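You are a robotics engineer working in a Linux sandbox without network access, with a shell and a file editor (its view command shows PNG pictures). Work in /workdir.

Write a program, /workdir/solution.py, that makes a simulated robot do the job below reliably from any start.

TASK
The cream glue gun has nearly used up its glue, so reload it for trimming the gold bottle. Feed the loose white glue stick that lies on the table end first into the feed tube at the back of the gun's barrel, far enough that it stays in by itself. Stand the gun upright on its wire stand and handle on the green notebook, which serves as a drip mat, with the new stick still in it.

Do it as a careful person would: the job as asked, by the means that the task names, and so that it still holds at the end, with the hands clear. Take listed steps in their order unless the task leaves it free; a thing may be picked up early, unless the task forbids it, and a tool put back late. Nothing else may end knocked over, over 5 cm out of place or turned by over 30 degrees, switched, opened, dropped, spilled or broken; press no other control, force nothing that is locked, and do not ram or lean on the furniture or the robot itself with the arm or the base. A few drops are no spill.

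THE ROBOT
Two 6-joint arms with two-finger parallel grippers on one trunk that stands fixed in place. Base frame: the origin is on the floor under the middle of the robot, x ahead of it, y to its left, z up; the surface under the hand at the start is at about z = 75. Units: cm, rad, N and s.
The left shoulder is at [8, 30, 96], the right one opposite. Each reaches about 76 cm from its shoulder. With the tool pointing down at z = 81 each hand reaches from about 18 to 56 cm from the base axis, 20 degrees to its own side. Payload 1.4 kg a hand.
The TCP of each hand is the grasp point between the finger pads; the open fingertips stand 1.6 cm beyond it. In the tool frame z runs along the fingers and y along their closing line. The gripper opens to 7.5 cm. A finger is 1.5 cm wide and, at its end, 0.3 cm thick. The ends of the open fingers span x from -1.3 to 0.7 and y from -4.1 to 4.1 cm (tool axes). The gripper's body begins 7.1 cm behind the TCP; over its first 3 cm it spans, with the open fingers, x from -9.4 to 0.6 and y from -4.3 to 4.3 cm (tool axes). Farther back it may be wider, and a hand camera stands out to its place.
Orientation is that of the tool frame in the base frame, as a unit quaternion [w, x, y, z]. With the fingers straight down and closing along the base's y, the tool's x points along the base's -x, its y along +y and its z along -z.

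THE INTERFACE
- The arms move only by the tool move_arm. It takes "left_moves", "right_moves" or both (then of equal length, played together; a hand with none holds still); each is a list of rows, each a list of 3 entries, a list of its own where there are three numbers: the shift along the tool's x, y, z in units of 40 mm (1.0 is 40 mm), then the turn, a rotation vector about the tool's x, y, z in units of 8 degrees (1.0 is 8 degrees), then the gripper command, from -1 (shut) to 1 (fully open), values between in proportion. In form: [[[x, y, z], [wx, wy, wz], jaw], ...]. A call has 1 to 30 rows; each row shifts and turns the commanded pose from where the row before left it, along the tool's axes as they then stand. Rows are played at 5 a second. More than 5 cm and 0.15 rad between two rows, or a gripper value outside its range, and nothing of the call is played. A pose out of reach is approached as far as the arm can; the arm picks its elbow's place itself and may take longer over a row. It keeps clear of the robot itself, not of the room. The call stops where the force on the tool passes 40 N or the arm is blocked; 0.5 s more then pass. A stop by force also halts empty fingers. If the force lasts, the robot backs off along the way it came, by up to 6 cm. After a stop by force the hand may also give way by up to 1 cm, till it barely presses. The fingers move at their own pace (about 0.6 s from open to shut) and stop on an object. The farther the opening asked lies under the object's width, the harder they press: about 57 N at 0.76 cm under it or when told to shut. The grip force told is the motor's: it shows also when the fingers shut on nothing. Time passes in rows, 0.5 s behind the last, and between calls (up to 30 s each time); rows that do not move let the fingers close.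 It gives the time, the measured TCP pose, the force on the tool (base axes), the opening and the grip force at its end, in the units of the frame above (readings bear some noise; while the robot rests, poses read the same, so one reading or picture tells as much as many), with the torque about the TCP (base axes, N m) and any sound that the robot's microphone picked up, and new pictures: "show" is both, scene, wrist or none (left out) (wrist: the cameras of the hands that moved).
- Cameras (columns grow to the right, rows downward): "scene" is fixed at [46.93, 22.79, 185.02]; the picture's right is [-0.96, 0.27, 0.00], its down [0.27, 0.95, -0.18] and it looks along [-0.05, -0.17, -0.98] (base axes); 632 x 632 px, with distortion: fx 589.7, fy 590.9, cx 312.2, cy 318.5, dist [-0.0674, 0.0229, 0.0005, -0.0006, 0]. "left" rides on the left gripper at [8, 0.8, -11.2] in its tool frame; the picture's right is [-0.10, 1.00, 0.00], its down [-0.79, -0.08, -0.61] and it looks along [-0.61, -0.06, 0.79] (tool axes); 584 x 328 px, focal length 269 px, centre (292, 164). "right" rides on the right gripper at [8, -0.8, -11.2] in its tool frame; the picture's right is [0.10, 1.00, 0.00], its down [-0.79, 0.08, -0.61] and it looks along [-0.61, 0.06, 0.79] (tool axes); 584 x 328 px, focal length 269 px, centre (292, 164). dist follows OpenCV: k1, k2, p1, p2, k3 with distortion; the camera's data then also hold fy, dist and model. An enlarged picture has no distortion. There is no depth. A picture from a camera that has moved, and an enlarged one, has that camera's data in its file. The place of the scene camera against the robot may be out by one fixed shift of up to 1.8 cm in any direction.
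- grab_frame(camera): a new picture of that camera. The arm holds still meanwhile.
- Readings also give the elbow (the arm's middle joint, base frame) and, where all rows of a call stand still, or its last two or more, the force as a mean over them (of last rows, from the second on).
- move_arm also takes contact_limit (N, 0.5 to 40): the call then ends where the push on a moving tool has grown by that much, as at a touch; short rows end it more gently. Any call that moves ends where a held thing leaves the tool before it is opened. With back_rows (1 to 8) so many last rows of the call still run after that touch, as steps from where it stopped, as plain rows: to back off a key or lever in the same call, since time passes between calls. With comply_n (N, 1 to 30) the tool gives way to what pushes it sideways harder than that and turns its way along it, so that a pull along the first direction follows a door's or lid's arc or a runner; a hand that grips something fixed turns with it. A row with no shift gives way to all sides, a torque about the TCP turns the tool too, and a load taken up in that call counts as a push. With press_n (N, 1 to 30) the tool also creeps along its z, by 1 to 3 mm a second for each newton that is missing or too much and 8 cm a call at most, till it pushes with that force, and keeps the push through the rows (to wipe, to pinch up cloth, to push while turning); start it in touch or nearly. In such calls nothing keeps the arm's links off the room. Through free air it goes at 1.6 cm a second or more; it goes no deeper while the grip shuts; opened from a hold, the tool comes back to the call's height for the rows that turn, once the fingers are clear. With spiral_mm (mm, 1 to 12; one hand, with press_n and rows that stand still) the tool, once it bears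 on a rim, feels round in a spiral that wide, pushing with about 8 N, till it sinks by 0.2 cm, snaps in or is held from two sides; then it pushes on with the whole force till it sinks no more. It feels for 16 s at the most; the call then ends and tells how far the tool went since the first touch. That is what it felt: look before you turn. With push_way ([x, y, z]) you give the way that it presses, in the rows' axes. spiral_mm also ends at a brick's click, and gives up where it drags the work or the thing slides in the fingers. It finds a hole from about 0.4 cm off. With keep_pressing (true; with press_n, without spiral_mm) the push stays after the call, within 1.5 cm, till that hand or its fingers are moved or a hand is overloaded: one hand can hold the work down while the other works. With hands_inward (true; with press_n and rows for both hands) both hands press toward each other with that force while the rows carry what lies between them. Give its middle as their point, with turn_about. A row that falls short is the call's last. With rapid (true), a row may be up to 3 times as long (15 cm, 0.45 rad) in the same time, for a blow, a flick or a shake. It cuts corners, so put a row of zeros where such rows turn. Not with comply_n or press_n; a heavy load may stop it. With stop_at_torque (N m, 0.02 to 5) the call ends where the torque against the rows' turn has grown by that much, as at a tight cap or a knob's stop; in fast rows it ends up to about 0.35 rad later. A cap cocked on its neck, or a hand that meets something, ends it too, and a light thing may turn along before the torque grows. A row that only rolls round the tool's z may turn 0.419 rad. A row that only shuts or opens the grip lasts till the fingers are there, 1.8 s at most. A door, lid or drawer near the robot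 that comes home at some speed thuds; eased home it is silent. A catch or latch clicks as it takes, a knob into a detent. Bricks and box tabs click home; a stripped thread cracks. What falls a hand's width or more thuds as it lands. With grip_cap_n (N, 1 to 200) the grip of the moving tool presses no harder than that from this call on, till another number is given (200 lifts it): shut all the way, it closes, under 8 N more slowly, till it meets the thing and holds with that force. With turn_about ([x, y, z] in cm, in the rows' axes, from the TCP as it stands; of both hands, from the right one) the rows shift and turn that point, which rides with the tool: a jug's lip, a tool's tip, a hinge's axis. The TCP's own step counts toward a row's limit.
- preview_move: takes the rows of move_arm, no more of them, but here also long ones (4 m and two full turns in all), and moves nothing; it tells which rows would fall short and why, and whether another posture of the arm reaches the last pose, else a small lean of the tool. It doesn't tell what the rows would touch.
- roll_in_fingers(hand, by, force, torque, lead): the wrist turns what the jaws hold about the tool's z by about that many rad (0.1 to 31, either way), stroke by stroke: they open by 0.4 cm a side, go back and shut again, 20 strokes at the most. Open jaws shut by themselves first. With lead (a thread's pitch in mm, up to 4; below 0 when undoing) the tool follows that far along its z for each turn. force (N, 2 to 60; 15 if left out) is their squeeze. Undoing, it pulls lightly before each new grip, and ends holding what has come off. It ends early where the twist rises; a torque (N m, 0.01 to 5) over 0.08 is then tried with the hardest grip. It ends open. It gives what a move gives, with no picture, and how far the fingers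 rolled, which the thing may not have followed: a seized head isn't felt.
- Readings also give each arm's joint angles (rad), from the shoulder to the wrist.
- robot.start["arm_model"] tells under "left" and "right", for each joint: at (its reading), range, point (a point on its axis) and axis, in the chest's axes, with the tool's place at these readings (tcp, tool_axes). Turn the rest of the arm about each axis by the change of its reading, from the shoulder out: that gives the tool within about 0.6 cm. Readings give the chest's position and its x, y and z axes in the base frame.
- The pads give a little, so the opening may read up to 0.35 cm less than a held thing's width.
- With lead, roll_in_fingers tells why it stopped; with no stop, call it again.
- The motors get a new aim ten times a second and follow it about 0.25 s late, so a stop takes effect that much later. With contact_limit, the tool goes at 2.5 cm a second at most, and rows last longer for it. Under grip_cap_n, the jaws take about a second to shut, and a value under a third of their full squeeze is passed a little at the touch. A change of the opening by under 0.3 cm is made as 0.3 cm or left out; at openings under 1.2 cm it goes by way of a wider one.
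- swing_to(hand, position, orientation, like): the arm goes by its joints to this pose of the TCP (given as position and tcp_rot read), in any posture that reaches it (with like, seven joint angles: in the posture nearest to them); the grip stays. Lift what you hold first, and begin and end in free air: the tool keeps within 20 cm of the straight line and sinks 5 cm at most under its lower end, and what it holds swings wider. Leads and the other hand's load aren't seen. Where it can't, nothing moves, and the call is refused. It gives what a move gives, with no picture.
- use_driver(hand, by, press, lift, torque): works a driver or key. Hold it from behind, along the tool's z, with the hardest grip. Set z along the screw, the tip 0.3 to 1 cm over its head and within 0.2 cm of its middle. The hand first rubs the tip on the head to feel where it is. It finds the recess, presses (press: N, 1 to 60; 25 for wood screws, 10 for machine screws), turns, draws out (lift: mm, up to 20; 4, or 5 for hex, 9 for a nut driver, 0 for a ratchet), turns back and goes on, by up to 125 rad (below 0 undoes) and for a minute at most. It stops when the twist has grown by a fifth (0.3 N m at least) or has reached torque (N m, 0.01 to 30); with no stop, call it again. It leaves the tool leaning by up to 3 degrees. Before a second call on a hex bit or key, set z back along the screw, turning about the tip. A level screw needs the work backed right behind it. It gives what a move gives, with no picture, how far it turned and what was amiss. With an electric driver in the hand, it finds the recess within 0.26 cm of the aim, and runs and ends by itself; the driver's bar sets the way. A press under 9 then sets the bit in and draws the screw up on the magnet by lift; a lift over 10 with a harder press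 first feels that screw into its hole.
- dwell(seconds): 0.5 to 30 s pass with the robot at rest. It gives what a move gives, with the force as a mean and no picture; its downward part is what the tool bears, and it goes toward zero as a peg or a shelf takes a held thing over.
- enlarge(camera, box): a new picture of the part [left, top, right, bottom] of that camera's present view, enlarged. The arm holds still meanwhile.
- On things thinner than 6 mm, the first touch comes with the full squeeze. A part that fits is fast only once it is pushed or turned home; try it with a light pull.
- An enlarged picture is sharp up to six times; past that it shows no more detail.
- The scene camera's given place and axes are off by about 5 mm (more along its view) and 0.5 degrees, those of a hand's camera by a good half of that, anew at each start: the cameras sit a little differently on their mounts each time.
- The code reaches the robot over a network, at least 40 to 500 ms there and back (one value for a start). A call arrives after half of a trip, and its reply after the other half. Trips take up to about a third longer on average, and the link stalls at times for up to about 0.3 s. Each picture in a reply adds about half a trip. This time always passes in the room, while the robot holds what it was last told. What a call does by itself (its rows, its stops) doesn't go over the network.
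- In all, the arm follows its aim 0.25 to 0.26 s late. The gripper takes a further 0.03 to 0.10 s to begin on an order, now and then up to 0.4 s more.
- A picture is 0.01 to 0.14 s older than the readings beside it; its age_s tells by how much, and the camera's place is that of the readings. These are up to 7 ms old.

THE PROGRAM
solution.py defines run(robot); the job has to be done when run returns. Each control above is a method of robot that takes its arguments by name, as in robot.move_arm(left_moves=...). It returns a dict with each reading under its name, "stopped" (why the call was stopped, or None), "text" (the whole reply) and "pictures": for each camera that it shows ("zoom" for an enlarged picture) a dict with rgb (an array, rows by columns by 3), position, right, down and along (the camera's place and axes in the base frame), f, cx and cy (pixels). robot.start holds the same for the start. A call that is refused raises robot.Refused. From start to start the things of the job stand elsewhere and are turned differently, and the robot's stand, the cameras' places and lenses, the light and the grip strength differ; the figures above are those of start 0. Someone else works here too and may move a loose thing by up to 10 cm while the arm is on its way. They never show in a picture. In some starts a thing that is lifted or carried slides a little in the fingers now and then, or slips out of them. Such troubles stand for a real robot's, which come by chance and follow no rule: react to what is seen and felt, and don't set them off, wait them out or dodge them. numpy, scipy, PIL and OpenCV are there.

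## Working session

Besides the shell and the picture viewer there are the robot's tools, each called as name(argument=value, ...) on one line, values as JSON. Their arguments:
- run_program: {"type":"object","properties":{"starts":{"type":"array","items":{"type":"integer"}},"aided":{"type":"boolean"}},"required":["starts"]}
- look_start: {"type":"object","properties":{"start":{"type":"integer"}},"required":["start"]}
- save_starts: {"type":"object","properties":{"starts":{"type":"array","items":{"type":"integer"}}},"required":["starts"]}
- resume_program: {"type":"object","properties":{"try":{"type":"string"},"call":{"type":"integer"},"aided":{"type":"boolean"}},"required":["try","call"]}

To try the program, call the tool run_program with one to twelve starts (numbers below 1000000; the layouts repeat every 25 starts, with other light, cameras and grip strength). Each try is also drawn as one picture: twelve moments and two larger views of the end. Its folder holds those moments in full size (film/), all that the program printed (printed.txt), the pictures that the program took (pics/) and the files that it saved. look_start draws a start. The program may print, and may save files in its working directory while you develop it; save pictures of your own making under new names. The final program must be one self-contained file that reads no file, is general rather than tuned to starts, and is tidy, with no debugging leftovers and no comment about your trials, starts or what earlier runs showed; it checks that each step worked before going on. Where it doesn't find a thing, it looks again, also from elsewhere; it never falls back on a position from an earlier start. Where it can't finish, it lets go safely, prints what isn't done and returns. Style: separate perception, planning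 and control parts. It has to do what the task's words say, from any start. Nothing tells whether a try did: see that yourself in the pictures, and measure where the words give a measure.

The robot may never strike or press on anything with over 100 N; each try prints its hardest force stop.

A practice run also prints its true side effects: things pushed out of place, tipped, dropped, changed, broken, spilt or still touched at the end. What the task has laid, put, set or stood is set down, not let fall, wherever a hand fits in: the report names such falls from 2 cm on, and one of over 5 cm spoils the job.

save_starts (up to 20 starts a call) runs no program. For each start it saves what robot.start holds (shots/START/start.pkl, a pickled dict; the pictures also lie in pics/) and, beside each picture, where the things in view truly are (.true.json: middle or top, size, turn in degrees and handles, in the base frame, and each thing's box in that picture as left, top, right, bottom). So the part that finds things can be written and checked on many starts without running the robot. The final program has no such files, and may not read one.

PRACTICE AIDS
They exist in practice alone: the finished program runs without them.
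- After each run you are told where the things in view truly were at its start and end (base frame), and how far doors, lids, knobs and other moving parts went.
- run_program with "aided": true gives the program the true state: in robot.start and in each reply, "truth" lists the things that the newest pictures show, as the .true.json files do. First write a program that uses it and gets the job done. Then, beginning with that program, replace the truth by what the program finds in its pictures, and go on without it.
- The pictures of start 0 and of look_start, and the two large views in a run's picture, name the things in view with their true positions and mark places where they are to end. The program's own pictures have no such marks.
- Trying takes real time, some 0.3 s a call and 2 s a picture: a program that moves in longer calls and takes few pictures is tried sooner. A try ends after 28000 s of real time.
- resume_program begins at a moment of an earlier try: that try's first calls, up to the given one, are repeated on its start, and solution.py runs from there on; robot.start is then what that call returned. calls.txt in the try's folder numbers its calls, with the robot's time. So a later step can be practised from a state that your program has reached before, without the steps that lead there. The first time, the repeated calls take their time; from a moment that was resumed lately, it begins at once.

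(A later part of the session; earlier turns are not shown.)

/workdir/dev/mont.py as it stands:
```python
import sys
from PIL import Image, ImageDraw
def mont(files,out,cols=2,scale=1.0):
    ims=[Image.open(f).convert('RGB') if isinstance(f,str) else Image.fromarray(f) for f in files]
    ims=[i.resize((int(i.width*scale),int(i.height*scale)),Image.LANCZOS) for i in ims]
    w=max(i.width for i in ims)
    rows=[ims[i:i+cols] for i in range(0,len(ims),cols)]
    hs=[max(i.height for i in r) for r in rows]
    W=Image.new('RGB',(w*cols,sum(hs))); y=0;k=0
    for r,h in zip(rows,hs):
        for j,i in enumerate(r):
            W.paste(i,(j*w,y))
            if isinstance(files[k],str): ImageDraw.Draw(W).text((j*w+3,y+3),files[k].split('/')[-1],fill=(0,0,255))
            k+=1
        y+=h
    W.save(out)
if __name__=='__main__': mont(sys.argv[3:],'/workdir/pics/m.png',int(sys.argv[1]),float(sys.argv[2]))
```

```bash
cd /workdir; cat src/d1_find.py
```

```text
# ======================================================================================
# Perception: finding the things of the job
# ======================================================================================

WORK_AREA = np.array([[24.0, -60.0], [88.0, 62.0]])


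class Colours:
    """How much each pixel looks like the green cover, like wood, or like something brown, dark or pale."""

    def __init__(self, picture):
        tone = tones(cv2.GaussianBlur(picture.rgb.astype(np.float32), (0, 0), 0.7))
        brown = (tone[..., 1] < -0.2) & (tone[..., 2] < tone[..., 1] - 0.12)
        off = tone - np.median(tone[brown] if brown.mean() > 0.02 else tone.reshape(-1, 3), axis=0)
        self.green = greenness(tone)
        self.brown = ramp(off[..., 1], 0.25, 0.15) * brown
        self.wood = ramp(off[..., 1], 0.12, 0.06) * brown
        self.dark = ramp(off[..., 0], -0.1, -0.45)
        self.pale = (ramp(off[..., 1], 0.1, 0.25) * ramp(off[..., 2], 0.25, 0.45) * ramp(off[..., 0], -0.1, 0.15)
                     * (1 - self.green))


def sweep(picture, marks, turns, cell, count):
    """The `count` best places and turns on the table for a pattern of marks.

    A mark is a colour map, points of the thing, and a weight for that colour being found there.
    """
    pad = int(np.ceil(max(np.abs(points).max() for _, points, _ in marks) * 1.5 / cell))
    xs, ys = (np.arange(low - pad * cell, high + pad * cell, cell) for low, high in WORK_AREA.T)
    ground = np.stack([*np.meshgrid(xs, ys, indexing="ij"), np.full((len(xs), len(ys)), TABLE_Z)], axis=-1)
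    rows, columns = len(xs) - 2 * pad, len(ys) - 2 * pad
    scores = np.zeros((len(turns), rows, columns), np.float32)
    for image, points, weight in marks:
        levels = np.floor(points[:, 2])
        for level in np.unique(levels):
            layer = points[levels == level]
            plan = sample(image.astype(np.float32), picture.project(ground + EZ * layer[:, 2].mean()), outside=0)
            plan *= weight / len(points)
            for k, angle in enumerate(turns):
                for i, j in np.round(layer @ turn(EZ * angle).T[:, :2] / cell).astype(int) + pad:
                    scores[k] += plan[i:i + rows, j:j + columns]
    found = []
    for _ in range(count):
        k, i, j = np.unravel_index(scores.argmax(), scores.shape)
        found.append(Pose.level(xs[i + pad], ys[j + pad], TABLE_Z, turns[k]))
        alike = np.abs(wrapped(np.arange(len(turns)) - k, len(turns))) < len(turns) / 4
        scores[alike, max(i - pad // 2, 0):i + pad // 2, max(j - pad // 2, 0):j + pad // 2] = -np.inf
    return found


def beside(distance, *lines):
    """Points so far to either side of these rows of points."""
    return np.vstack([line + side * distance * unit(np.cross(line[-1] - line[0], EZ))
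                      for line in lines for side in (-1, 1)])


def gun_guesses(picture, posture):
    colours = Colours(picture)
    limbs = posture(MOUTH + np.outer(np.arange(2, 14, 1.5), BORE)), posture(np.linspace([0, -6, 2], [0, -2.5, 5.3], 4))
    black_bits = posture([part.points.mean(axis=0) for part in (COLLAR, NOZZLE_SLEEVE, CORD_SLEEVE)])
    marks = [(colours.pale, beside(0.8, *limbs), 1.3), (colours.pale, beside(3.3, *limbs), -1.0),
             (ndimage.maximum_filter(colours.dark, 5), black_bits, 0.6)]
    return [place @ posture for place in sweep(picture, marks, np.arange(0, 360, 5) * DEG, 0.4, 10)]


def stick_guesses(picture):
    colours = Colours(picture)
    spine = np.outer(np.linspace(-4.4, 4.4, 9), EY) + EZ * STICK_RADIUS
    past_ends = np.outer([-6.6, -5.9, 5.9, 6.6], EY) + EZ * STICK_RADIUS
    marks = [(colours.pale, spine, 1.2), (colours.pale, beside(1.2, spine), -1.0), (colours.pale, past_ends, -0.6)]
    return [pose.shifted(EZ * STICK_RADIUS) for pose in sweep(picture, marks, np.arange(0, 180, 5) * DEG, 0.3, 4)]


def book_guesses(picture):
    colours = Colours(picture)
    grid = steps_along([EX, EY], [1, 1], 1 / 4)
    rim = grid[np.abs(grid).max(axis=1) > 0.99]
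    cover, border = (grid * [*(BOOK_HALF - 0.6), 0], rim * [*(BOOK_HALF + 0.8), 0])
    marks = [(colours.green - 2 * colours.wood, cover + EZ * BOOK_HEIGHT, 1.0),
             (colours.green - 0.1 * colours.wood, border + EZ * BOOK_HEIGHT, -1.5)]
    return [pose.shifted(EZ * BOOK_HEIGHT) for pose in sweep(picture, marks, np.arange(0, 180, 4) * DEG, 0.5, 1)]


def gun_from_above(picture, expected, reach=1.5, swing=0.0, lean=0.0, parts=GUN):
    """The gun in a picture from above: up to `reach` cm aside, `swing` rad turned, `lean` rad tilted.

    It may look a little larger or smaller than expected, but is given at the expected height.
    """
    freedom = np.sqrt(np.square([[2, 2, 1.5], [lean, lean, 0.2]]) @ expected.R ** 2).ravel()
    fits = []
    for twist in steps_along(turn(EZ * expected.yaw).T, [lean, lean, swing], 8 * DEG):
        pose = expected.turned(twist, expected(GUN_HOLD))
        pose = slide_outline(parts, pose, picture, steps_along([EX, EY], [reach, reach], 0.35), 0.35)
        fits.append(fit_outline(parts, pose, [picture], freedom, (1, 0.7, 0.5, 0.25), GUN_HOLD))
    fit = max(fits, key=Fit.evidence)
    sight = fit.pose(GUN_HOLD) - picture.pose.p
    fit.pose = fit.pose.shifted(sight / sight[2] * (expected(GUN_HOLD) - fit.pose(GUN_HOLD))[2])
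    return fit


def gun_from_hand(picture, expected, reach, prior=None):
    """The gun in the picture of a hand's camera, whose axes may be some degrees off."""
    fits = []
    for shift in steps_along([picture.pose.R[:, 2]], [0.6 * reach], 1.5):
        across = steps_along(picture.pose.R.T[:2], [reach, reach], 0.25)
        pose = slide_outline(GUN, expected.shifted(shift), picture, across, 0.25)
        fits.append(fit_outline(GUN, pose, [picture], [2] * 3 + [0.06] * 3, (1, 0.7, 0.5, 0.25), GUN_HOLD,
                                prior or expected))
    return max(fits, key=Fit.quality)


def lying_stick(picture, expected, reach=0.8, play=0.0):
    """The stick on the table, up to `reach` cm aside; `play` is how far the camera's height may be off."""
    shifts = steps_along([EX, EY], [reach, reach], 0.15)
    pose = slide_outline(STICK, expected, picture, shifts, 0.2)
    return fit_outline(STICK, pose, [picture], [1, 1, play, 0.04 * play, 0, 0.2], (0.9, 0.9, 0.6, 0.4, 0.25))


def slide_to_tip(stick, pictures):
    """The stick shifted along itself, to where these pictures show its two sides to end in a face."""
    shifts = steps_along([stick.R[:, 1]], [1.2], 0.04)
    score = np.zeros(len(shifts))
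    for picture in pictures:
        rim = Outline(STICK, stick, picture, 0.2)
        behind = STICK_HALF - rim.places[:, 1]
        face, sides = behind < 1e-3, (behind >= 1e-3) & (behind < 1)
        if face.any():
            here, beyond = (rim.edges_met(stick, shifts + ahead * stick.R[:, 1], 0.08) for ahead in (0, 1.2))
            score += here[face].sum(axis=0) + 0.5 * (here - beyond)[sides].sum(axis=0)
    return stick.shifted(shifts[score.argmax()])


def cord_beside(picture, stick):
    """How much of the place where a finger comes down beside the stick is taken up by the black cord."""
    colours = Colours(picture)
    black = (colours.dark * (1 - colours.brown)).astype(np.float32)
    places = np.array([steps_along([EX, EY], [0.5, 1.5], 0.1) + side * 1.3 * EX for side in (-1, 1)])
    return sample(black, picture.project(stick(places))).mean(axis=1).max()


def is_plain_rod(picture, stick):
    """Whether what lies there is pale and smooth all along, and no longer or wider than the stick."""
    spine = np.outer(np.linspace(-4.3, 4.3, 60), EY)
    pixels = picture.project(stick(np.array([spine + EX * x for x in (-0.3, 0, 0.3)])))
    roughness = np.median(np.abs(np.diff(tones(sample(picture.rgb, pixels))[..., 0], axis=1)))
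    pale = Colours(picture).pale.astype(np.float32)
    beyond = sample(pale, picture.project(stick(np.outer([-6, 6], EY))))
    flanks = sample(pale, picture.project(stick(np.array([spine - 1.3 * EX, spine + 1.3 * EX])))).mean(axis=1)
    say('rod',roughness*100,sample(pale, pixels).mean(),beyond,flanks)
    return roughness < 0.035 and sample(pale, pixels).mean() > 0.6 and beyond.min() < 0.5 and flanks.max() < 0.55


class Strip:
    """A straightened piece of a picture, along a line on which a stick may stand out of the tube."""

    STEP = 0.05
    LENGTHS = np.arange(1.0, 2 * STICK_HALF, STEP)
    ASIDES = np.arange(-20, 21) * STEP
    ROOT = LENGTHS < 5.2     # this much of a stick shows however well it is fed

    def __init__(self, picture, tone, tube, aside, slant):
        sight = unit(tube(-STICK_TIP) - picture.pose.p)
        across = unit(np.cross(tube.R[:, 1], sight))
        spine = tube(np.outer(-self.LENGTHS, EY)) + np.outer(aside + slant * self.LENGTHS, across)
        self.tone = sample(tone, picture.project(spine[:, None] + np.outer(self.ASIDES, across)))
        self.bulge = abs(sight @ tube.R[:, 1])      # of the end face's outline

    def _steepness(self, blur, order):
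        return np.linalg.norm(ndimage.gaussian_filter(self.tone, (*blur, 0), (*order, 0)), axis=-1)

    def centring(self):
        """Is greatest where a straight edge runs along either side of the stick's place."""
        edges = np.linalg.norm(np.gradient(np.median(self.tone[self.ROOT], axis=0), axis=0), axis=-1)
        return np.prod([edges @ ramp(np.abs(self.ASIDES - side * STICK_RADIUS), 0.1, 0) for side in (-1, 1)])

    def band(self):
        """For each length: whether the middle keeps its hue, and whether it is bluer or lighter than both sides."""
        hues = ndimage.gaussian_filter(self.tone, (1.5, 1.5, 0)) * [0.25, 1, 1]
        left, *inner, right = (hues[:, np.abs(self.ASIDES - x).argmin()] for x in (-0.8, -0.3, 0, 0.3, 0.8))
        light, green, blue = np.transpose([inner[0] - left, inner[2] - right])
        own = np.median(inner, axis=0)
        alike = ramp(np.linalg.norm(own - np.median(own[self.ROOT], axis=0), axis=1), 0.3, 0.15)
        return np.array([alike, ramp(np.maximum(blue - green, light - 0.075).min(axis=1), 0.015, 0.045)])

    def presence(self):
        return self.band().prod(axis=0)[self.ROOT].mean()

    def end(self):
        """The length at which the band and its two edges end in a face."""
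        (alike, stands_out), sideways = self.band(), self._steepness((2.5, 0.8), (0, 1))
        edges = [sideways[:, np.abs(self.ASIDES - side * STICK_RADIUS) < 0.17].max(axis=1) for side in (-1, 1)]
        body = alike * (stands_out + ramp(np.minimum(*edges), 0.015, 0.04)) - 1
        lengthways = ramp(ndimage.maximum_filter1d(self._steepness((0.8, 1.2), (1, 0)), 3, axis=0), 0.01, 0.04)
        face = [np.interp(self.LENGTHS + self.bulge * np.sqrt(STICK_RADIUS ** 2 - x ** 2), self.LENGTHS, line)
                for x, line in zip(self.ASIDES, lengthways.T) if abs(x) < 0.42]
        return self.LENGTHS[np.argmax(np.cumsum(body) * self.STEP + 2 * np.mean(face, axis=0))]


def depth_in_tube(picture, gun):
    """How deep the stick sits in the gun, going by how far it stands out; None if it is not there."""
    tube = gun @ TUBE
    tone = tones(cv2.GaussianBlur(picture.rgb.astype(np.float32), (0, 0), 0.03 * picture.scale(tube.p)))
    strips = [Strip(picture, tone, tube, aside, slant)
              for aside, slant in product(np.linspace(-0.15, 0.15, 7), np.linspace(-0.1, 0.1, 21))]
    say('stick_depth',max(strip.presence() for strip in strips),10.1-max(strips, key=Strip.centring).end(),tdepth())
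    if max(strip.presence() for strip in strips) < 0.45:
        return None
    seeming_length = 2 * STICK_HALF + 0.1
    return seeming_length - max(strips, key=Strip.centring).end()


def barest(picture, spots, gun):
    """Those of these spots that have the least round them but wood and the gun itself."""
    brown, eye = Colours(picture).brown.astype(np.float32), gun.inverse()(picture.pose.p)

    def clutter(spot):
        points = spot + steps_along([EX, EY], [13, 13], 1)
        own = np.any([part.hides(eye, gun.inverse()(points), 1.0) for part in ANY_GUN], axis=0)
        return np.mean(~own & (sample(brown, picture.project(points)) < 0.5))

    shares = np.array([clutter(spot) for spot in spots])
    return spots[shares < shares.min() + 0.03]


def cover_evidence(picture, book):
    """The square cm that speak for the notebook's lying there, and those against: wood in it, green round it."""
    colours, step = Colours(picture), 0.4
    spots = steps_along([EX, EY], BOOK_HALF + 3, step)
    room = (BOOK_HALF - np.abs(spots[:, :2])).min(axis=1)
    green, wood = (sample(image.astype(np.float32), picture.project(book(spots)), outside=0) * step ** 2
                   for image in (colours.green, colours.wood))
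    return green[room > 0].sum(), green[room < -0.8].sum() + wood[room > 0.8].sum()


def lying_book(picture, expected):
    """The notebook, if it is about there and enough of it shows."""
    fit = fit_outline(BOOK, expected, [picture], [0.5, 0.5, 0, 0, 0, 0.05], (1.2, 0.8, 0.5))
    in_favour, against = cover_evidence(picture, fit.pose)
    in_view = picture.shows(picture.project(fit.pose(BOOK[0].points))).mean() >= 0.5
    return fit.pose if in_view and fit.quality() > 0.2 and in_favour > max(100, 12 * against) else None
```

```bash
cd /workdir; sed -n 1,80p runs/049_start408/log.txt | cut -c1-220; echo ----; grep -n -i "righting\|Trouble" runs/037_start408/log.txt | cut -c1-200; cat dev/t_right.py; cat dev/lib.py; cat dev/spy.py
```

```text
[5] gun_at 0.17 0.0 [61.92 -6.83 81.34] -16.48 1.68 ([65.7, -8.4, 76.9], -11.0, 92)
[6] gun_at 0.21 0.43 [ 68.33 -10.9   81.33] 125.62 4.81 ([65.7, -8.4, 76.9], -11.0, 92)
[10] gun_at 0.16 0.0 [61.92 -6.83 81.35] -16.46 1.52 ([65.7, -8.4, 76.9], -11.0, 92)
[11] gun_at 0.22 0.45 [ 68.33 -10.9   81.34] 125.64 4.68 ([65.7, -8.4, 76.9], -11.0, 92)
[15] gun_at 0.16 0.0 [61.86 -6.78 81.37] -16.77 0.85 ([65.7, -8.4, 76.9], -11.0, 92)
[16] gun_at 0.21 0.42 [ 68.33 -10.88  81.33] 125.76 4.52 ([65.7, -8.4, 76.9], -11.0, 92)
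[19] gun_at 0.4 0.0 [64.32 -9.79 76.86] -17.06 92.96 ([65.7, -8.4, 76.9], -11.0, 92)
[20] gun_at 0.37 0.0 [ 89.1  -50.95  76.94] 52.56 93.02 ([65.7, -8.4, 76.9], -11.0, 92)
[23] gun_at 0.19 0.43 [ 88.58 -51.42  76.96] 64.39 92.97 ([65.7, -8.4, 76.9], -11.0, 92)
[24] gun_at 0.15 0.45 [68.91 23.13 81.39] 110.91 0.31 ([65.7, -8.4, 76.9], -11.0, 92)
[27] gun_at 0.35 0.0 [67.87 57.32 81.34] -61.75 1.65 ([65.7, -8.4, 76.9], -11.0, 92)
[28] gun_at 0.26 0.43 [55.96 10.39 81.4 ] -143.77 0.33 ([65.7, -8.4, 76.9], -11.0, 92)
[32] gun_at 0.59 0.94 [65.61 -7.77 76.8 ] -9.88 92.3 ([65.7, -8.4, 76.9], -11.0, 92)
[33] righting False [-0.6 -4.5  3.5] [0.88 0.13 0.46] [ 52.24 -12.3   77.2 ] -10.0 93.0
[38] gun_ahead 0.45 [ 0.29 -0.12  0.13] [ 1.   -1.53  0.57]
[42] gun_ahead 0.38 [-0.03 -0.29  0.03] [-0.04  0.25 -0.19]
[48] held_gun 0.39 [65.86 -8.63 76.81] -10.22 92.4 [-57.16   3.12] ([65.7, -8.4, 76.9], -11.0, 92) ev 30.75
[50] gripped 4.13
[51] held_gun 0.4 [65.87 -8.65 76.82] -10.03 92.56 [-57.15   3.14] ([65.7, -8.5, 76.9], -10.0, 92) ev 32.64
[53] lifted 4.13 4.13 ([63.9, -9.9, 83.2], -10.0, 95)
[57] held_gun 0.48 [ 57.89 -11.76  85.08] -9.76 95.36 [-57.03   1.31] ([57.9, -11.5, 85.1], -10.0, 94) ev 54.18
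[61] held_gun 0.4 [ 58.9  -11.21  80.18] -10.07 93.15 [-57.21   0.26] ([58.8, -10.9, 80.1], -10.0, 92) ev 33.68
[62] lower [0.31 0.01 3.18] 0.21 ([59.1, -10.6, 80.2], -10.0, 91)
[63] lower [-0.11 -0.1   2.33] 0.85 ([58.7, -10.6, 79.3], -10.0, 92)
[64] lower [-0.2  -0.08  1.46] 0.87 ([58.6, -10.8, 78.3], -10.0, 92)
[65] lower [0.43 0.12 1.25] 0.21 ([59.3, -10.6, 78.3], -10.0, 91)
[66] lower [-0.09  0.07  0.41] 0.84 ([58.8, -10.7, 77.3], -10.0, 92)
[67] lower [0.22 0.2  0.07] 0.34 ([59.1, -10.5, 77.1], -10.0, 91)
[68] lower [0.24 0.14 0.07] 0.0 ([59.1, -10.5, 77.1], -10.0, 91)
[69] rested [ 0.12  0.17 -0.01] ([59.0, -10.6, 77.0], -11.0, 92)
[70] held_gun 0.38 [ 59.12 -10.81  76.87] -10.05 93.11 [-57.2    1.28] ([59.0, -10.6, 77.0], -11.0, 92) ev 30.08
[78] gun_at 0.45 0.91 [ 58.97 -10.92  76.88] -10.6 93.0 ([58.9, -10.6, 76.8], -11.0, 92)
[79] righting False [-0.6 -4.5  3.5] [ 0.95 -0.06  0.3 ] [ 52.24 -17.3   77.2 ] -10.0 93.0
[83] gun_ahead 0.47 [-0.04  0.71  0.14] [ 3.44 -3.13  0.78]
[86] gun_ahead 0.37 [ 0.01 -0.24 -0.26] [-2.77  0.91 -0.66]
[92] held_gun 0.44 [ 59.   -10.91  76.88] -10.5 93.0 [-57.18   2.02] ([58.9, -10.6, 76.8], -11.0, 92) ev 38.68
[94] gripped 4.16
[95] held_gun 0.45 [ 59.03 -10.73  76.86] -11.5 92.85 [-57.18   2.32] ([58.9, -10.5, 76.8], -12.0, 92) ev 39.19
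[97] lifted 4.16 4.13 ([57.8, -11.9, 83.7], -13.0, 96)
[101] held_gun 0.27 [ 56.87 -18.36  83.94] -19.47 95.94 [-56.99   0.08] ([57.6, -16.9, 80.4], -10.0, 102) ev 4.3
[105] held_gun 0.34 [ 59.72 -17.6   81.21] -8.04 92.07 [-57.24   1.57] ([59.0, -16.6, 79.1], -10.0, 90) ev 17.8
[109] held_gun 0.36 [ 59.8  -17.32  80.74] -8.16 92.58 [-57.21   1.63] ([59.1, -16.4, 78.9], -10.0, 90) ev 20.51
[113] held_gun 0.3 [ 59.4  -15.39  80.63] -10.04 91.66 [-57.25   1.67] ([58.8, -15.0, 79.0], -12.0, 89) ev 9.59
[117] lower [0.22 0.08 3.37] 0.14 ([58.8, -15.0, 78.9], -12.0, 89)
[118] lower [0.28 0.05 3.2 ] 0.17 ([58.8, -15.0, 78.9], -12.0, 88)
[119] rested [ 0.39 -0.08  3.19] ([58.7, -15.1, 78.8], -12.0, 88)
[120] held_gun 0.35 [ 58.93 -15.36  76.89] -10.31 92.2 [-57.22   2.1 ] ([58.7, -15.1, 78.8], -12.0, 88) ev 19.4
[128] gun_at 0.48 0.84 [ 58.47 -16.27  76.88] -17.51 92.84 ([58.4, -15.9, 76.9], -18.0, 92)
[129] righting False [-0.6 -4.5  3.5] [0.98 0.12 0.12] [ 52.1  -16.18  77.2 ] -20.0 93.0
[133] gun_ahead 0.48 [-0.12  0.82  0.2 ] [ 2.39 -3.83  0.35]
[136] gun_ahead 0.42 [ 0.06 -0.17 -0.05] [0.09 0.8  0.1 ]
[140] held_gun 0.39 [ 58.67 -16.29  76.91] -16.44 93.01 [-57.2   1.3] ([58.4, -15.9, 76.9], -18.0, 92) ev 30.32
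[142] gripped 3.89
[143] held_gun 0.43 [ 58.66 -16.26  76.92] -16.87 93.05 [-57.2    1.15] ([58.4, -15.9, 76.9], -18.0, 92) ev 38.29
[145] STOPPED stopped in row 5 (right hand): the held thing left the tool; the commanded pose is now the measured one
[145] lifted 3.89 0.0 ([56.2, -17.1, 76.9], -16.0, 92)
[145] PRINT Trouble: the glue gun has slipped out of the fingers.
[153] gun_at 0.48 0.81 [ 56.27 -17.42  76.91] -15.53 93.06 ([56.2, -17.1, 76.9], -16.0, 92)
[154] righting False [-0.6 -4.5  3.5] [0.98 0.12 0.12] [ 52.1  -16.18  77.2 ] -20.0 93.0
[157] gun_ahead 0.46 [-0.05  0.79  0.26] [ 2.73 -4.55  0.07]
[160] gun_ahead 0.42 [ 0.05 -0.03 -0.09] [1.53 0.65 0.5 ]
[163] held_gun 0.4 [ 56.5  -17.43  76.93] -14.31 93.19 [-57.2    0.93] ([56.2, -17.1, 76.9], -16.0, 92) ev 31.29
[165] gripped 3.89
[166] held_gun 0.44 [ 56.66 -17.47  76.98] -13.72 92.47 [-57.23   1.2 ] ([56.3, -17.1, 76.9], -15.0, 92) ev 40.99
[168] lifted 3.89 3.89 ([55.3, -18.2, 84.5], -15.0, 95)
[172] held_gun 0.43 [ 58.26 -16.43  85.13] -19.98 94.56 [-57.11  -0.26] ([58.0, -16.1, 84.9], -22.0, 94) ev 35.53
[175] held_gun 0.42 [ 58.75 -16.22  80.16] -20.07 93.49 [-57.18   0.99] ([58.5, -15.8, 79.9], -22.0, 93) ev 36.01
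[176] lower [0.17 0.09 2.7 ] 0.59 ([58.8, -15.7, 79.5], -22.0, 92)
[177] lower [-0.01  0.    2.14] 0.56 ([58.6, -15.8, 78.9], -22.0, 92)
[178] lower [-0.27 -0.03  1.24] 0.9 ([58.3, -15.8, 77.9], -22.0, 93)
[179] lower [0.31 0.02 0.84] 0.4 ([58.8, -15.7, 77.7], -21.0, 92)
[180] lower [ 0.01 -0.02  0.17] 0.67 ([58.6, -15.8, 76.9], -21.0, 92)
[181] lower [ 0.08 -0.05  0.08] 0.09 ([58.6, -15.8, 76.9], -21.0, 92)
[182] rested [ 0.02 -0.08  0.13] ([58.6, -15.8, 76.9], -21.0, 92)
[183] held_gun 0.42 [ 58.91 -16.19  76.92] -20.02 92.74 [-57.21   1.36] ([58.6, -15.8, 76.9], -21.0, 92) ev 36.62
[191] gun_at 0.47 0.8 [ 58.73 -16.12  76.87] -21.07 92.73 ([58.6, -15.8, 76.9], -22.0, 92)
[192] righting False [-0.6 -4.5  3.5] [0.98 0.12 0.12] [ 52.1  -16.18  77.2 ] -20.0 93.0
[195] gun_ahead 0.47 [-0.05  0.8   0.25] [ 1.71 -3.64  0.29]
[198] gun_ahead 0.41 [-0.05 -0.07 -0.11] [0.11 0.89 0.33]
[201] held_gun 0.38 [ 58.93 -16.15  76.86] -19.96 92.65 [-57.2   2. ] ([58.6, -15.8, 76.9], -22.0, 92) ev 28.6
----
from lib import *
l,r=models(load('023')[0][1])
rng=np.random.default_rng(int(sys.argv[1]))
for k in range(9):
    gx=(52,57,62)[k%3]; g=Pose.level(gx+rng.uniform(-9,6),-7+rng.uniform(-4,6),75,rng.uniform(-40,40)*DEG)@FALLEN[rng.integers(2)]
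    sp=np.array([[gx-10,-5+d,75] for d in(-10,-5,0,5,10)]); out=f'{gx} {g.p} {g.yaw/DEG:.0f} {g.R[2,0]:.0f}:'
    for _ in range(4):
        t=time.time()
        try: a,grip,g=plan_righting(l,r,g,sp)
        except Trouble: out+=' FAIL'; break
        out+=f" {'L' if a is l else 'R'} {g.yaw/DEG:.0f}/{g.tilt/DEG:.0f} e{ease(a,g,grip):.2f} {time.time()-t:.0f}s;"
        if stands(g): out+=f' feed {ease_of_feeding(r,g):.2f} top {ease(l,g,TOP_GRIP):.2f}'; break
    print(out,flush=True)
import glob,pickle,sys,json,time
sys.path.insert(0,'/workdir/dev')
exec(compile(''.join(open(f).read() for f in sorted(glob.glob('/workdir/src/*.py'))),'/workdir/solution_all.py','exec'))
from mont import mont
np.set_printoptions(precision=2,suppress=True,linewidth=200)
def draw(pic,items,scale=1.0):
    im=cv2.resize(pic.rgb,None,fx=scale,fy=scale,interpolation=cv2.INTER_CUBIC)
    for parts,pose in items:
        pl,n,o=outline(parts,pose,pic,.2)
        for u,k in zip((pic.project(pose(pl))+.5)*scale-.5,o):
            cv2.circle(im,(int(u[0]*16),int(u[1]*16)),14,{'black':(0,255,0),'cream':(0,0,255),'white':(255,0,255)}.get(parts[k].colour,(0,255,255)),-1,cv2.LINE_AA,4)
    return im
def load(run): return pickle.load(open(sorted(glob.glob(f'/workdir/runs/{run}*/log.pkl'),key=len)[0],'rb'))
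def tr(rep,name):
    for t in rep.get('truth') or []:
        if t['name']==name: return t
def say(*a): print(*a)
def pose_at(L,i,side):
    r=[x for n,x in L[:i+1] if side+'_position' in x][-1]; w,x,y,z=r[side+'_tcp_rot']
    return Pose(r[side+'_position'],Rotation.from_quat([x,y,z,w]).as_matrix())
def pic_at(L,i): return Picture(list(L[i][1]['pictures'].values())[0])
def models(st):
    chest=Pose(st["chest position"],np.array(st["chest axes"]).T); return [ArmModel(st['arm_model'][s],chest) for s in('left','right')]
def show(ims,cols=3,scale=1.0): mont(ims,'/workdir/pics/m.png',cols,scale)
def tdepth(): return None
def gt(): return None
def true_gun(r):
    g,tb,ws=(tr(r,k) for k in('glue gun','glue gun feed tube','wire stand'))
    if not(g and tb and ws): return None
    W=np.array([g['centre'],g['handles'][0],tb['top'],ws['pivot'],ws['handles'][0]])
    M=np.array([[0,-7.3,81.4],[0,-13.4,79.2],[0,-6.2,84.9],[0,-.6,78.7],[0,-.9,75.2]])-[0,-9.63,75]
    R=Rotation.align_vectors(W-W.mean(0),M-M.mean(0))[0].as_matrix()
    return Pose(W.mean(0)-R@M.mean(0),R)
def lines(run,key):
    import re
    d=sorted(glob.glob(f'/workdir/runs/{run}*'),key=len)[0]
    return [(int(re.match(r'\[(\d+)\]',l).group(1)),l.strip()) for l in open(d+'/log.txt') if key in l]
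def tg(L,i):
    while true_gun(L[i][1]) is None: i-=1
    return true_gun(L[i][1])
def saved(run,n):
    from PIL import Image
    f=glob.glob(f'/workdir/runs/{run}/pics/{n:03d}_*.png')[0]
    d=json.load(open(f[:-4]+'.json')); d['rgb']=np.array(Image.open(f).convert('RGB'))
    return Picture(d)

# ---- development only: log every reply ----
import pickle as _pk, traceback as _tb
np.set_printoptions(precision=2,suppress=True,linewidth=200)
LOG=[]; TAG=['']; TRUTH={}; LINES=[]
def say(*a): LINES.append(f'[{len(LOG)-1}] '+' '.join(str(round(float(x),2)) if isinstance(x,(float,np.floating)) else str(x) for x in a))
class Spy:
    def __init__(s,r):
        s._r=r; s.start=r.start; s.Refused=r.Refused; s._note('start',r.start)
    def _note(s,n,rep):
        LOG.append((TAG[0] or n,rep)); TAG[0]=''
        for t in rep.get('truth') or []: TRUTH[t['name']]=t
        if rep.get('stopped'): say('STOPPED',rep['stopped'])
        for l in rep.get('text','').split('\n'):
            if 'out of reach' in l or 'sound' in l or 'heard' in l: say('TEXT',l)
    def __getattr__(s,n):
        def f(**kw):
            rep=getattr(s._r,n)(**kw); s._note(n+':'+kw.get('camera',''),rep); return rep
        return f
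_note0=Hand.note
def _note(self,reading,aim):
    ok=_note0(self,reading,aim); LOG[-1][1]['_aim_'+self.side]=(self.aim.p,self.aim.R); return ok
Hand.note=_note
def tdepth():
    s=TRUTH.get('glue stick'); tb=TRUTH.get('glue gun feed tube')
    if not s or not tb: return None
    if s['centre'][2]<0: return 9.99
    return float(9-np.linalg.norm(np.array(s['centre'])-np.array(tb['top'])))
_print=print
def print(*a): _print(*a); say('PRINT',*a)
def gt():
    t=TRUTH.get('glue gun'); return t and (t['centre'],t['yaw']+90,t['tilt'])
def tag(t): TAG[0]=t
def _wrap(fn):
    def run(robot):
        try: fn(Spy(robot))
        except Exception: print(_tb.format_exc()[-900:])
        finally:
            _pk.dump(LOG,open('log.pkl','wb')); open('log.txt','w').write('\n'.join(LINES)+'\n')
    return rungrep: runs/037_start408/log.txt: No such file or directory
```

View /workdir/runs/049_start408/film.png

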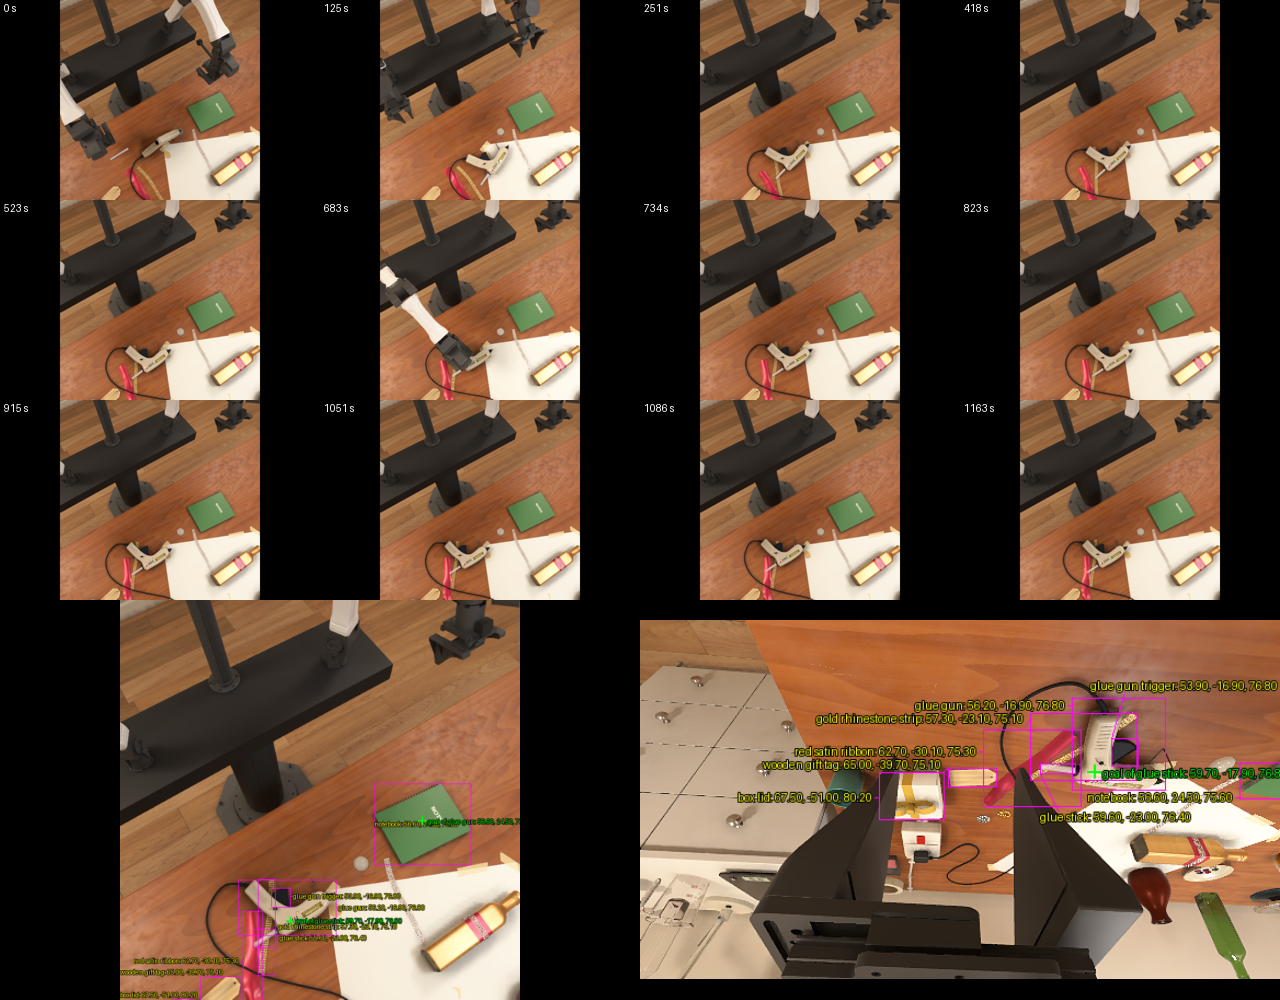

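```bash
cd /workdir; cat src/d2_feed.py
```

```text
class FeedGauge:
    """Measures the held stick against the feed tube, with the scene camera and the hand's camera.

    Each camera sees the tube's collar and the stick at once, so neither's true place need be known.
    """

    def __init__(self, cameras, hand, gun, held, view):
        self.cameras, self.hand = cameras, hand
        self.gun = gun                  # as the scene camera has it
        self.held = held                # the stick in the tool's axes
        self.view = view                # the hand's last picture that showed it well, in the tool's axes
        self.skew = Pose([0, 0, 0])     # takes the hand's readings to the scene camera's frame
        self.locked = False

    @property
    def tube(self):
        """The tube's mouth, in the frame of the hand's readings."""
        return self.skew.inverse() @ self.gun @ TUBE

    @property
    def way(self):
        return self.tube.R[:, 1]

    @property
    def tip(self):
        """The stick's tip now, in the tube's axes: aside, deep, up."""
        return (self.tube.inverse() @ self.hand.pose @ self.held)(STICK_TIP)

    def measure(self, with_stick=True):
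        """Takes new pictures; tells whether they showed the collar and, if asked for, the stick.

        The stick may vanish against white ground. As it rides with the hand's camera, an earlier
        picture of that camera then serves as well.
        """
        scene = self.cameras.close_up("scene", self.gun(MOUTH), 5)
        landmarks = self.tube([EY, -5 * EY, -13.5 * EZ])
        wrist = self.cameras.close_up(self.hand.side, landmarks, 2 if self.locked else 3)
        searches = (False, True) if self.locked else (True,)
        self.locked = any(self._fit_tube(scene, wrist, search) for search in searches)
        if self.locked and with_stick:
            views = wrist.moved(self.hand.pose.inverse()), self.view
            self.locked = any(self._fit_stick(scene, view, search) for view in views for search in searches)
        return self.locked

    def _fit_tube(self, scene, wrist, search):
        gun = gun_from_above(scene, self.gun, 3.0 if search else 1.2).pose
        collar = fit_outline([COLLAR], gun, [scene], [0.3, 0.3, 0, 0, 0, 0], (0.8, 0.4, 0.2))
        seen = gun_from_hand(wrist, self.skew.inverse() @ collar.pose, 3.5 if search else 1.0, collar.pose)
        near_collar = fit_outline([COLLAR], seen.pose, [wrist], [0.1] * 3 + [0] * 3, (0.2, 0.12))
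        say('gauge',search,[round(q,2) for q in(seen.quality(),collar.quality(), near_collar.quality())])
        if min(seen.quality(), collar.quality(), near_collar.quality()) < 0.3:
            return False
        self.gun, self.skew = collar.pose, collar.pose @ near_collar.pose.inverse()
        return True

    def _fit_stick(self, scene, view, search):
        tool = self.skew @ self.hand.pose
        stick, wrist = tool @ self.held, view.moved(tool)
        aside, deep, up = self.tip
        tip_shows = deep < -0.4 or np.hypot(aside, up) > 1.5
        if search:
            shifts = steps_along(stick.R.T, [0.6, 2.0 * tip_shows, 0.8], 0.12)
            stick = slide_outline(STICK, stick, wrist, shifts, 0.12)
            stick = fit_outline(STICK, stick, [wrist], [0.3, 0, 0.3, 0.07, 0, 0.03], (0.3, 0.2)).pose
        sight = unit(stick(STICK_TIP) - wrist.pose.p)
        stick = slide_outline(STICK, stick, scene, steps_along([sight], [1.2 if search else 0.3], 0.06), 0.06)
        freedom = np.array([0.3, 0, 0.3, 0.07, 0, 0.07])
        stick = fit_outline(STICK, stick, [scene, wrist], freedom, (0.25,), STICK_TIP).pose
        if tip_shows:
            stick, freedom[1] = slide_to_tip(stick, [scene, wrist]), 0.1
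        fit = fit_outline(HELD_STICK, stick, [scene, wrist], freedom, (0.2, 0.15), STICK_TIP)
        say('gauge stick',view is self.view,search,fit.quality(0,0), fit.quality(1,0))
        if fit.quality(0, part=0) < 0.3 or fit.quality(1, part=0) < 0.5:
            return False
        self.held, self.view = tool.inverse() @ fit.pose, view
        return True


class Eyes:
    """Finds the things of the job, and looks again where one does not show."""

    def __init__(self, cameras):
        self.cameras = cameras

    def _search(self, name, guesses, confirm):
        for camera in self.cameras.viewpoints():
            for guess in guesses(self.cameras.whole(camera)):
                pose = confirm(guess, camera)
                if pose is not None:
                    return pose
        raise Trouble(f"the {name} is nowhere to be seen")

    def find_gun(self):
        def ranked(picture):
            fits = [gun_from_above(picture, guess, 2.0, parts=ANY_GUN)
                    for posture in (STANDING, *FALLEN) for guess in gun_guesses(picture, posture)]
            return [fit.pose for fit in sorted(fits, key=Fit.evidence, reverse=True)[:2]]

        return self._search("glue gun", ranked, self.gun_at)

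    def find_stick(self):
        return self._search("glue stick", stick_guesses, self.stick_at)

    def find_book(self):
        return self._search("notebook", book_guesses, self.book_at)

    def find_free_spots(self, gun, near):
        """Spots on the table for the gun, at most a hand's width from this place."""
        spots = np.array([*near(GUN_HOLD)[:2], TABLE_Z]) + steps_along([EX, EY], [10, 10], 5)
        return barest(self.cameras.whole("scene"), spots, gun)

    def gun_at(self, expected, camera="scene"):
        """The gun at rest, if it is about there."""
        picture = self.cameras.close_up(camera, expected(GUN_ENDS), 4)
        fit = gun_from_above(picture, expected, 2.0, 8 * DEG, 3.9 * DEG * stands(expected), ANY_GUN)
        say('gun_at',fit.quality(),fit.quality(part=0),fit.pose([0,2.33,6.4]),fit.pose.yaw/DEG,fit.pose.tilt/DEG,gt())
        return fit.pose if fit.quality() > 0.35 and fit.quality(part=GUN.index(COLLAR)) > 0.4 else None

    def stick_at(self, expected, camera="scene"):
        """The lying stick, if it is about there."""
        near = camera != "scene"
        picture = self.cameras.close_up(camera, expected([STICK_TIP, -STICK_TIP]), 3.5)
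        fit = lying_stick(picture, expected, 3.0 if near else 1.0, 1.0 if near else 0.0)
        say('stick_at',camera,fit.quality(),fit.pose.p,fit.pose.yaw/DEG)
        return fit.pose if fit.quality() > 0.55 and is_plain_rod(picture, fit.pose) else None

    def cord_lies_by(self, stick):
        picture = self.cameras.close_up("scene", stick([STICK_TIP, -STICK_TIP]), 3.5)
        say('cord',cord_beside(picture, stick))
        return cord_beside(picture, stick) > 0.1

    def book_at(self, expected, camera):
        """The notebook, if it is about there."""
        return lying_book(self.cameras.close_up(camera, expected(BOOK[0].points), 3), expected)

    def follow_book(self, book):
        """The notebook, last seen there. The arm may hide it, so it is sought anew only if it shows to have moved."""
        picture = self.cameras.close_up("scene", book(BOOK[0].points), 3)
        _, against = cover_evidence(picture, book)
        say('book_at',_,against,book.p,book.yaw/DEG,lying_book(picture, book) is not None)
        return lying_book(picture, book) or (book if against < 6 else self.find_book())

    def gun_ahead(self, side, expected, reach):
        """The gun as the hand that comes to take it sees it."""
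        picture = self.cameras.close_up(side, expected([MOUTH + EZ, NOZZLE, *FEET]), 3)
        fit = gun_from_hand(picture, expected, reach)
        say('gun_ahead',fit.quality(),fit.pose(GUN_HOLD)-expected(GUN_HOLD),turn_vector(fit.pose.R@expected.R.T)/DEG)
        return fit.pose if fit.quality() > 0.3 else None

    def view_of_held_stick(self, hand, held):
        """The hand's picture of the stick in its fingers, in the tool's axes."""
        picture = self.cameras.close_up(hand.side, (hand.pose @ held)([[0, 0, 0], STICK_TIP]), 2.5)
        return picture.moved(hand.pose.inverse())

    def held_gun(self, expected, grip, least_evidence):
        """The gun in the hand, if enough of it shows. Its tilt shows well only while it is about upright."""
        picture = self.cameras.close_up("scene", expected(GUN_ENDS), 6)
        parts, lean = ANY_GUN + [grip.hand], 12.1 * DEG * stands(expected)
        fit = gun_from_above(picture, expected, 3.0, 0, 0.32 * lean, parts)
        if fit.quality() < 0.6:
            fit = max(fit, gun_from_above(picture, expected, 4.0, 8 * DEG, lean, parts), key=Fit.evidence)
        say('held_gun',fit.quality(),fit.pose([0,2.33,6.4]),fit.pose.yaw/DEG,fit.pose.tilt/DEG,fit.pose.R[2,:2]/DEG,gt(),'ev',fit.evidence())
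        return fit.pose if fit.quality() > 0.33 and fit.evidence() > least_evidence else None

    def stick_depth(self, gun):
        """How deep the stick sits in the gun, if it does."""
        picture = self.cameras.close_up("scene", (gun @ TUBE)([[0, 0, 0], -2 * STICK_TIP]), 3)
        return depth_in_tube(picture, fit_outline([COLLAR], gun, [picture], [0.3, 0.3, 0, 0, 0, 0], (0.4, 0.2)).pose)
```

```bash
cd /workdir; cat runs/037_start408/printed.txt; ls runs/037_start408 runs/037_start408/pics | head -80
```

```text
Trouble: the glue gun has slipped out of the fingers.
Done: the stick is 3.7 cm deep in the gun, which stands on the notebook.
runs/037_start408:
calls.txt
film
film.png
pics
printed.txt
solution.py

runs/037_start408/pics:
000_left.json
000_left.png
000_right.json
000_right.png
000_scene.json
000_scene.png
001_scene.json
001_scene.png
002_left.json
002_left.png
003_right.json
003_right.png
004_scene.json
004_scene.png
005_zoom.json
005_zoom.png
006_scene.json
006_scene.png
007_zoom.json
007_zoom.png
010_scene.json
010_scene.png
011_zoom.json
011_zoom.png
017_zoom.json
017_zoom.png
020_zoom.json
020_zoom.png
024_zoom.json
024_zoom.png
027_zoom.json
027_zoom.png
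029_scene.json
029_scene.png
030_zoom.json
030_zoom.png
035_zoom.json
035_zoom.png
038_zoom.json
038_zoom.png
042_zoom.json
042_zoom.png
045_zoom.json
045_zoom.png
051_zoom.json
051_zoom.png
052_zoom.json
052_zoom.png
056_zoom.json
056_zoom.png
057_zoom.json
057_zoom.png
059_zoom.json
059_zoom.png
060_zoom.json
060_zoom.png
067_zoom.json
067_zoom.png
068_zoom.json
068_zoom.png
077_zoom.json
077_zoom.png
078_zoom.json
078_zoom.png
080_zoom.json
080_zoom.png
081_zoom.json
081_zoom.png
083_zoom.json
083_zoom.png
085_zoom.json
```

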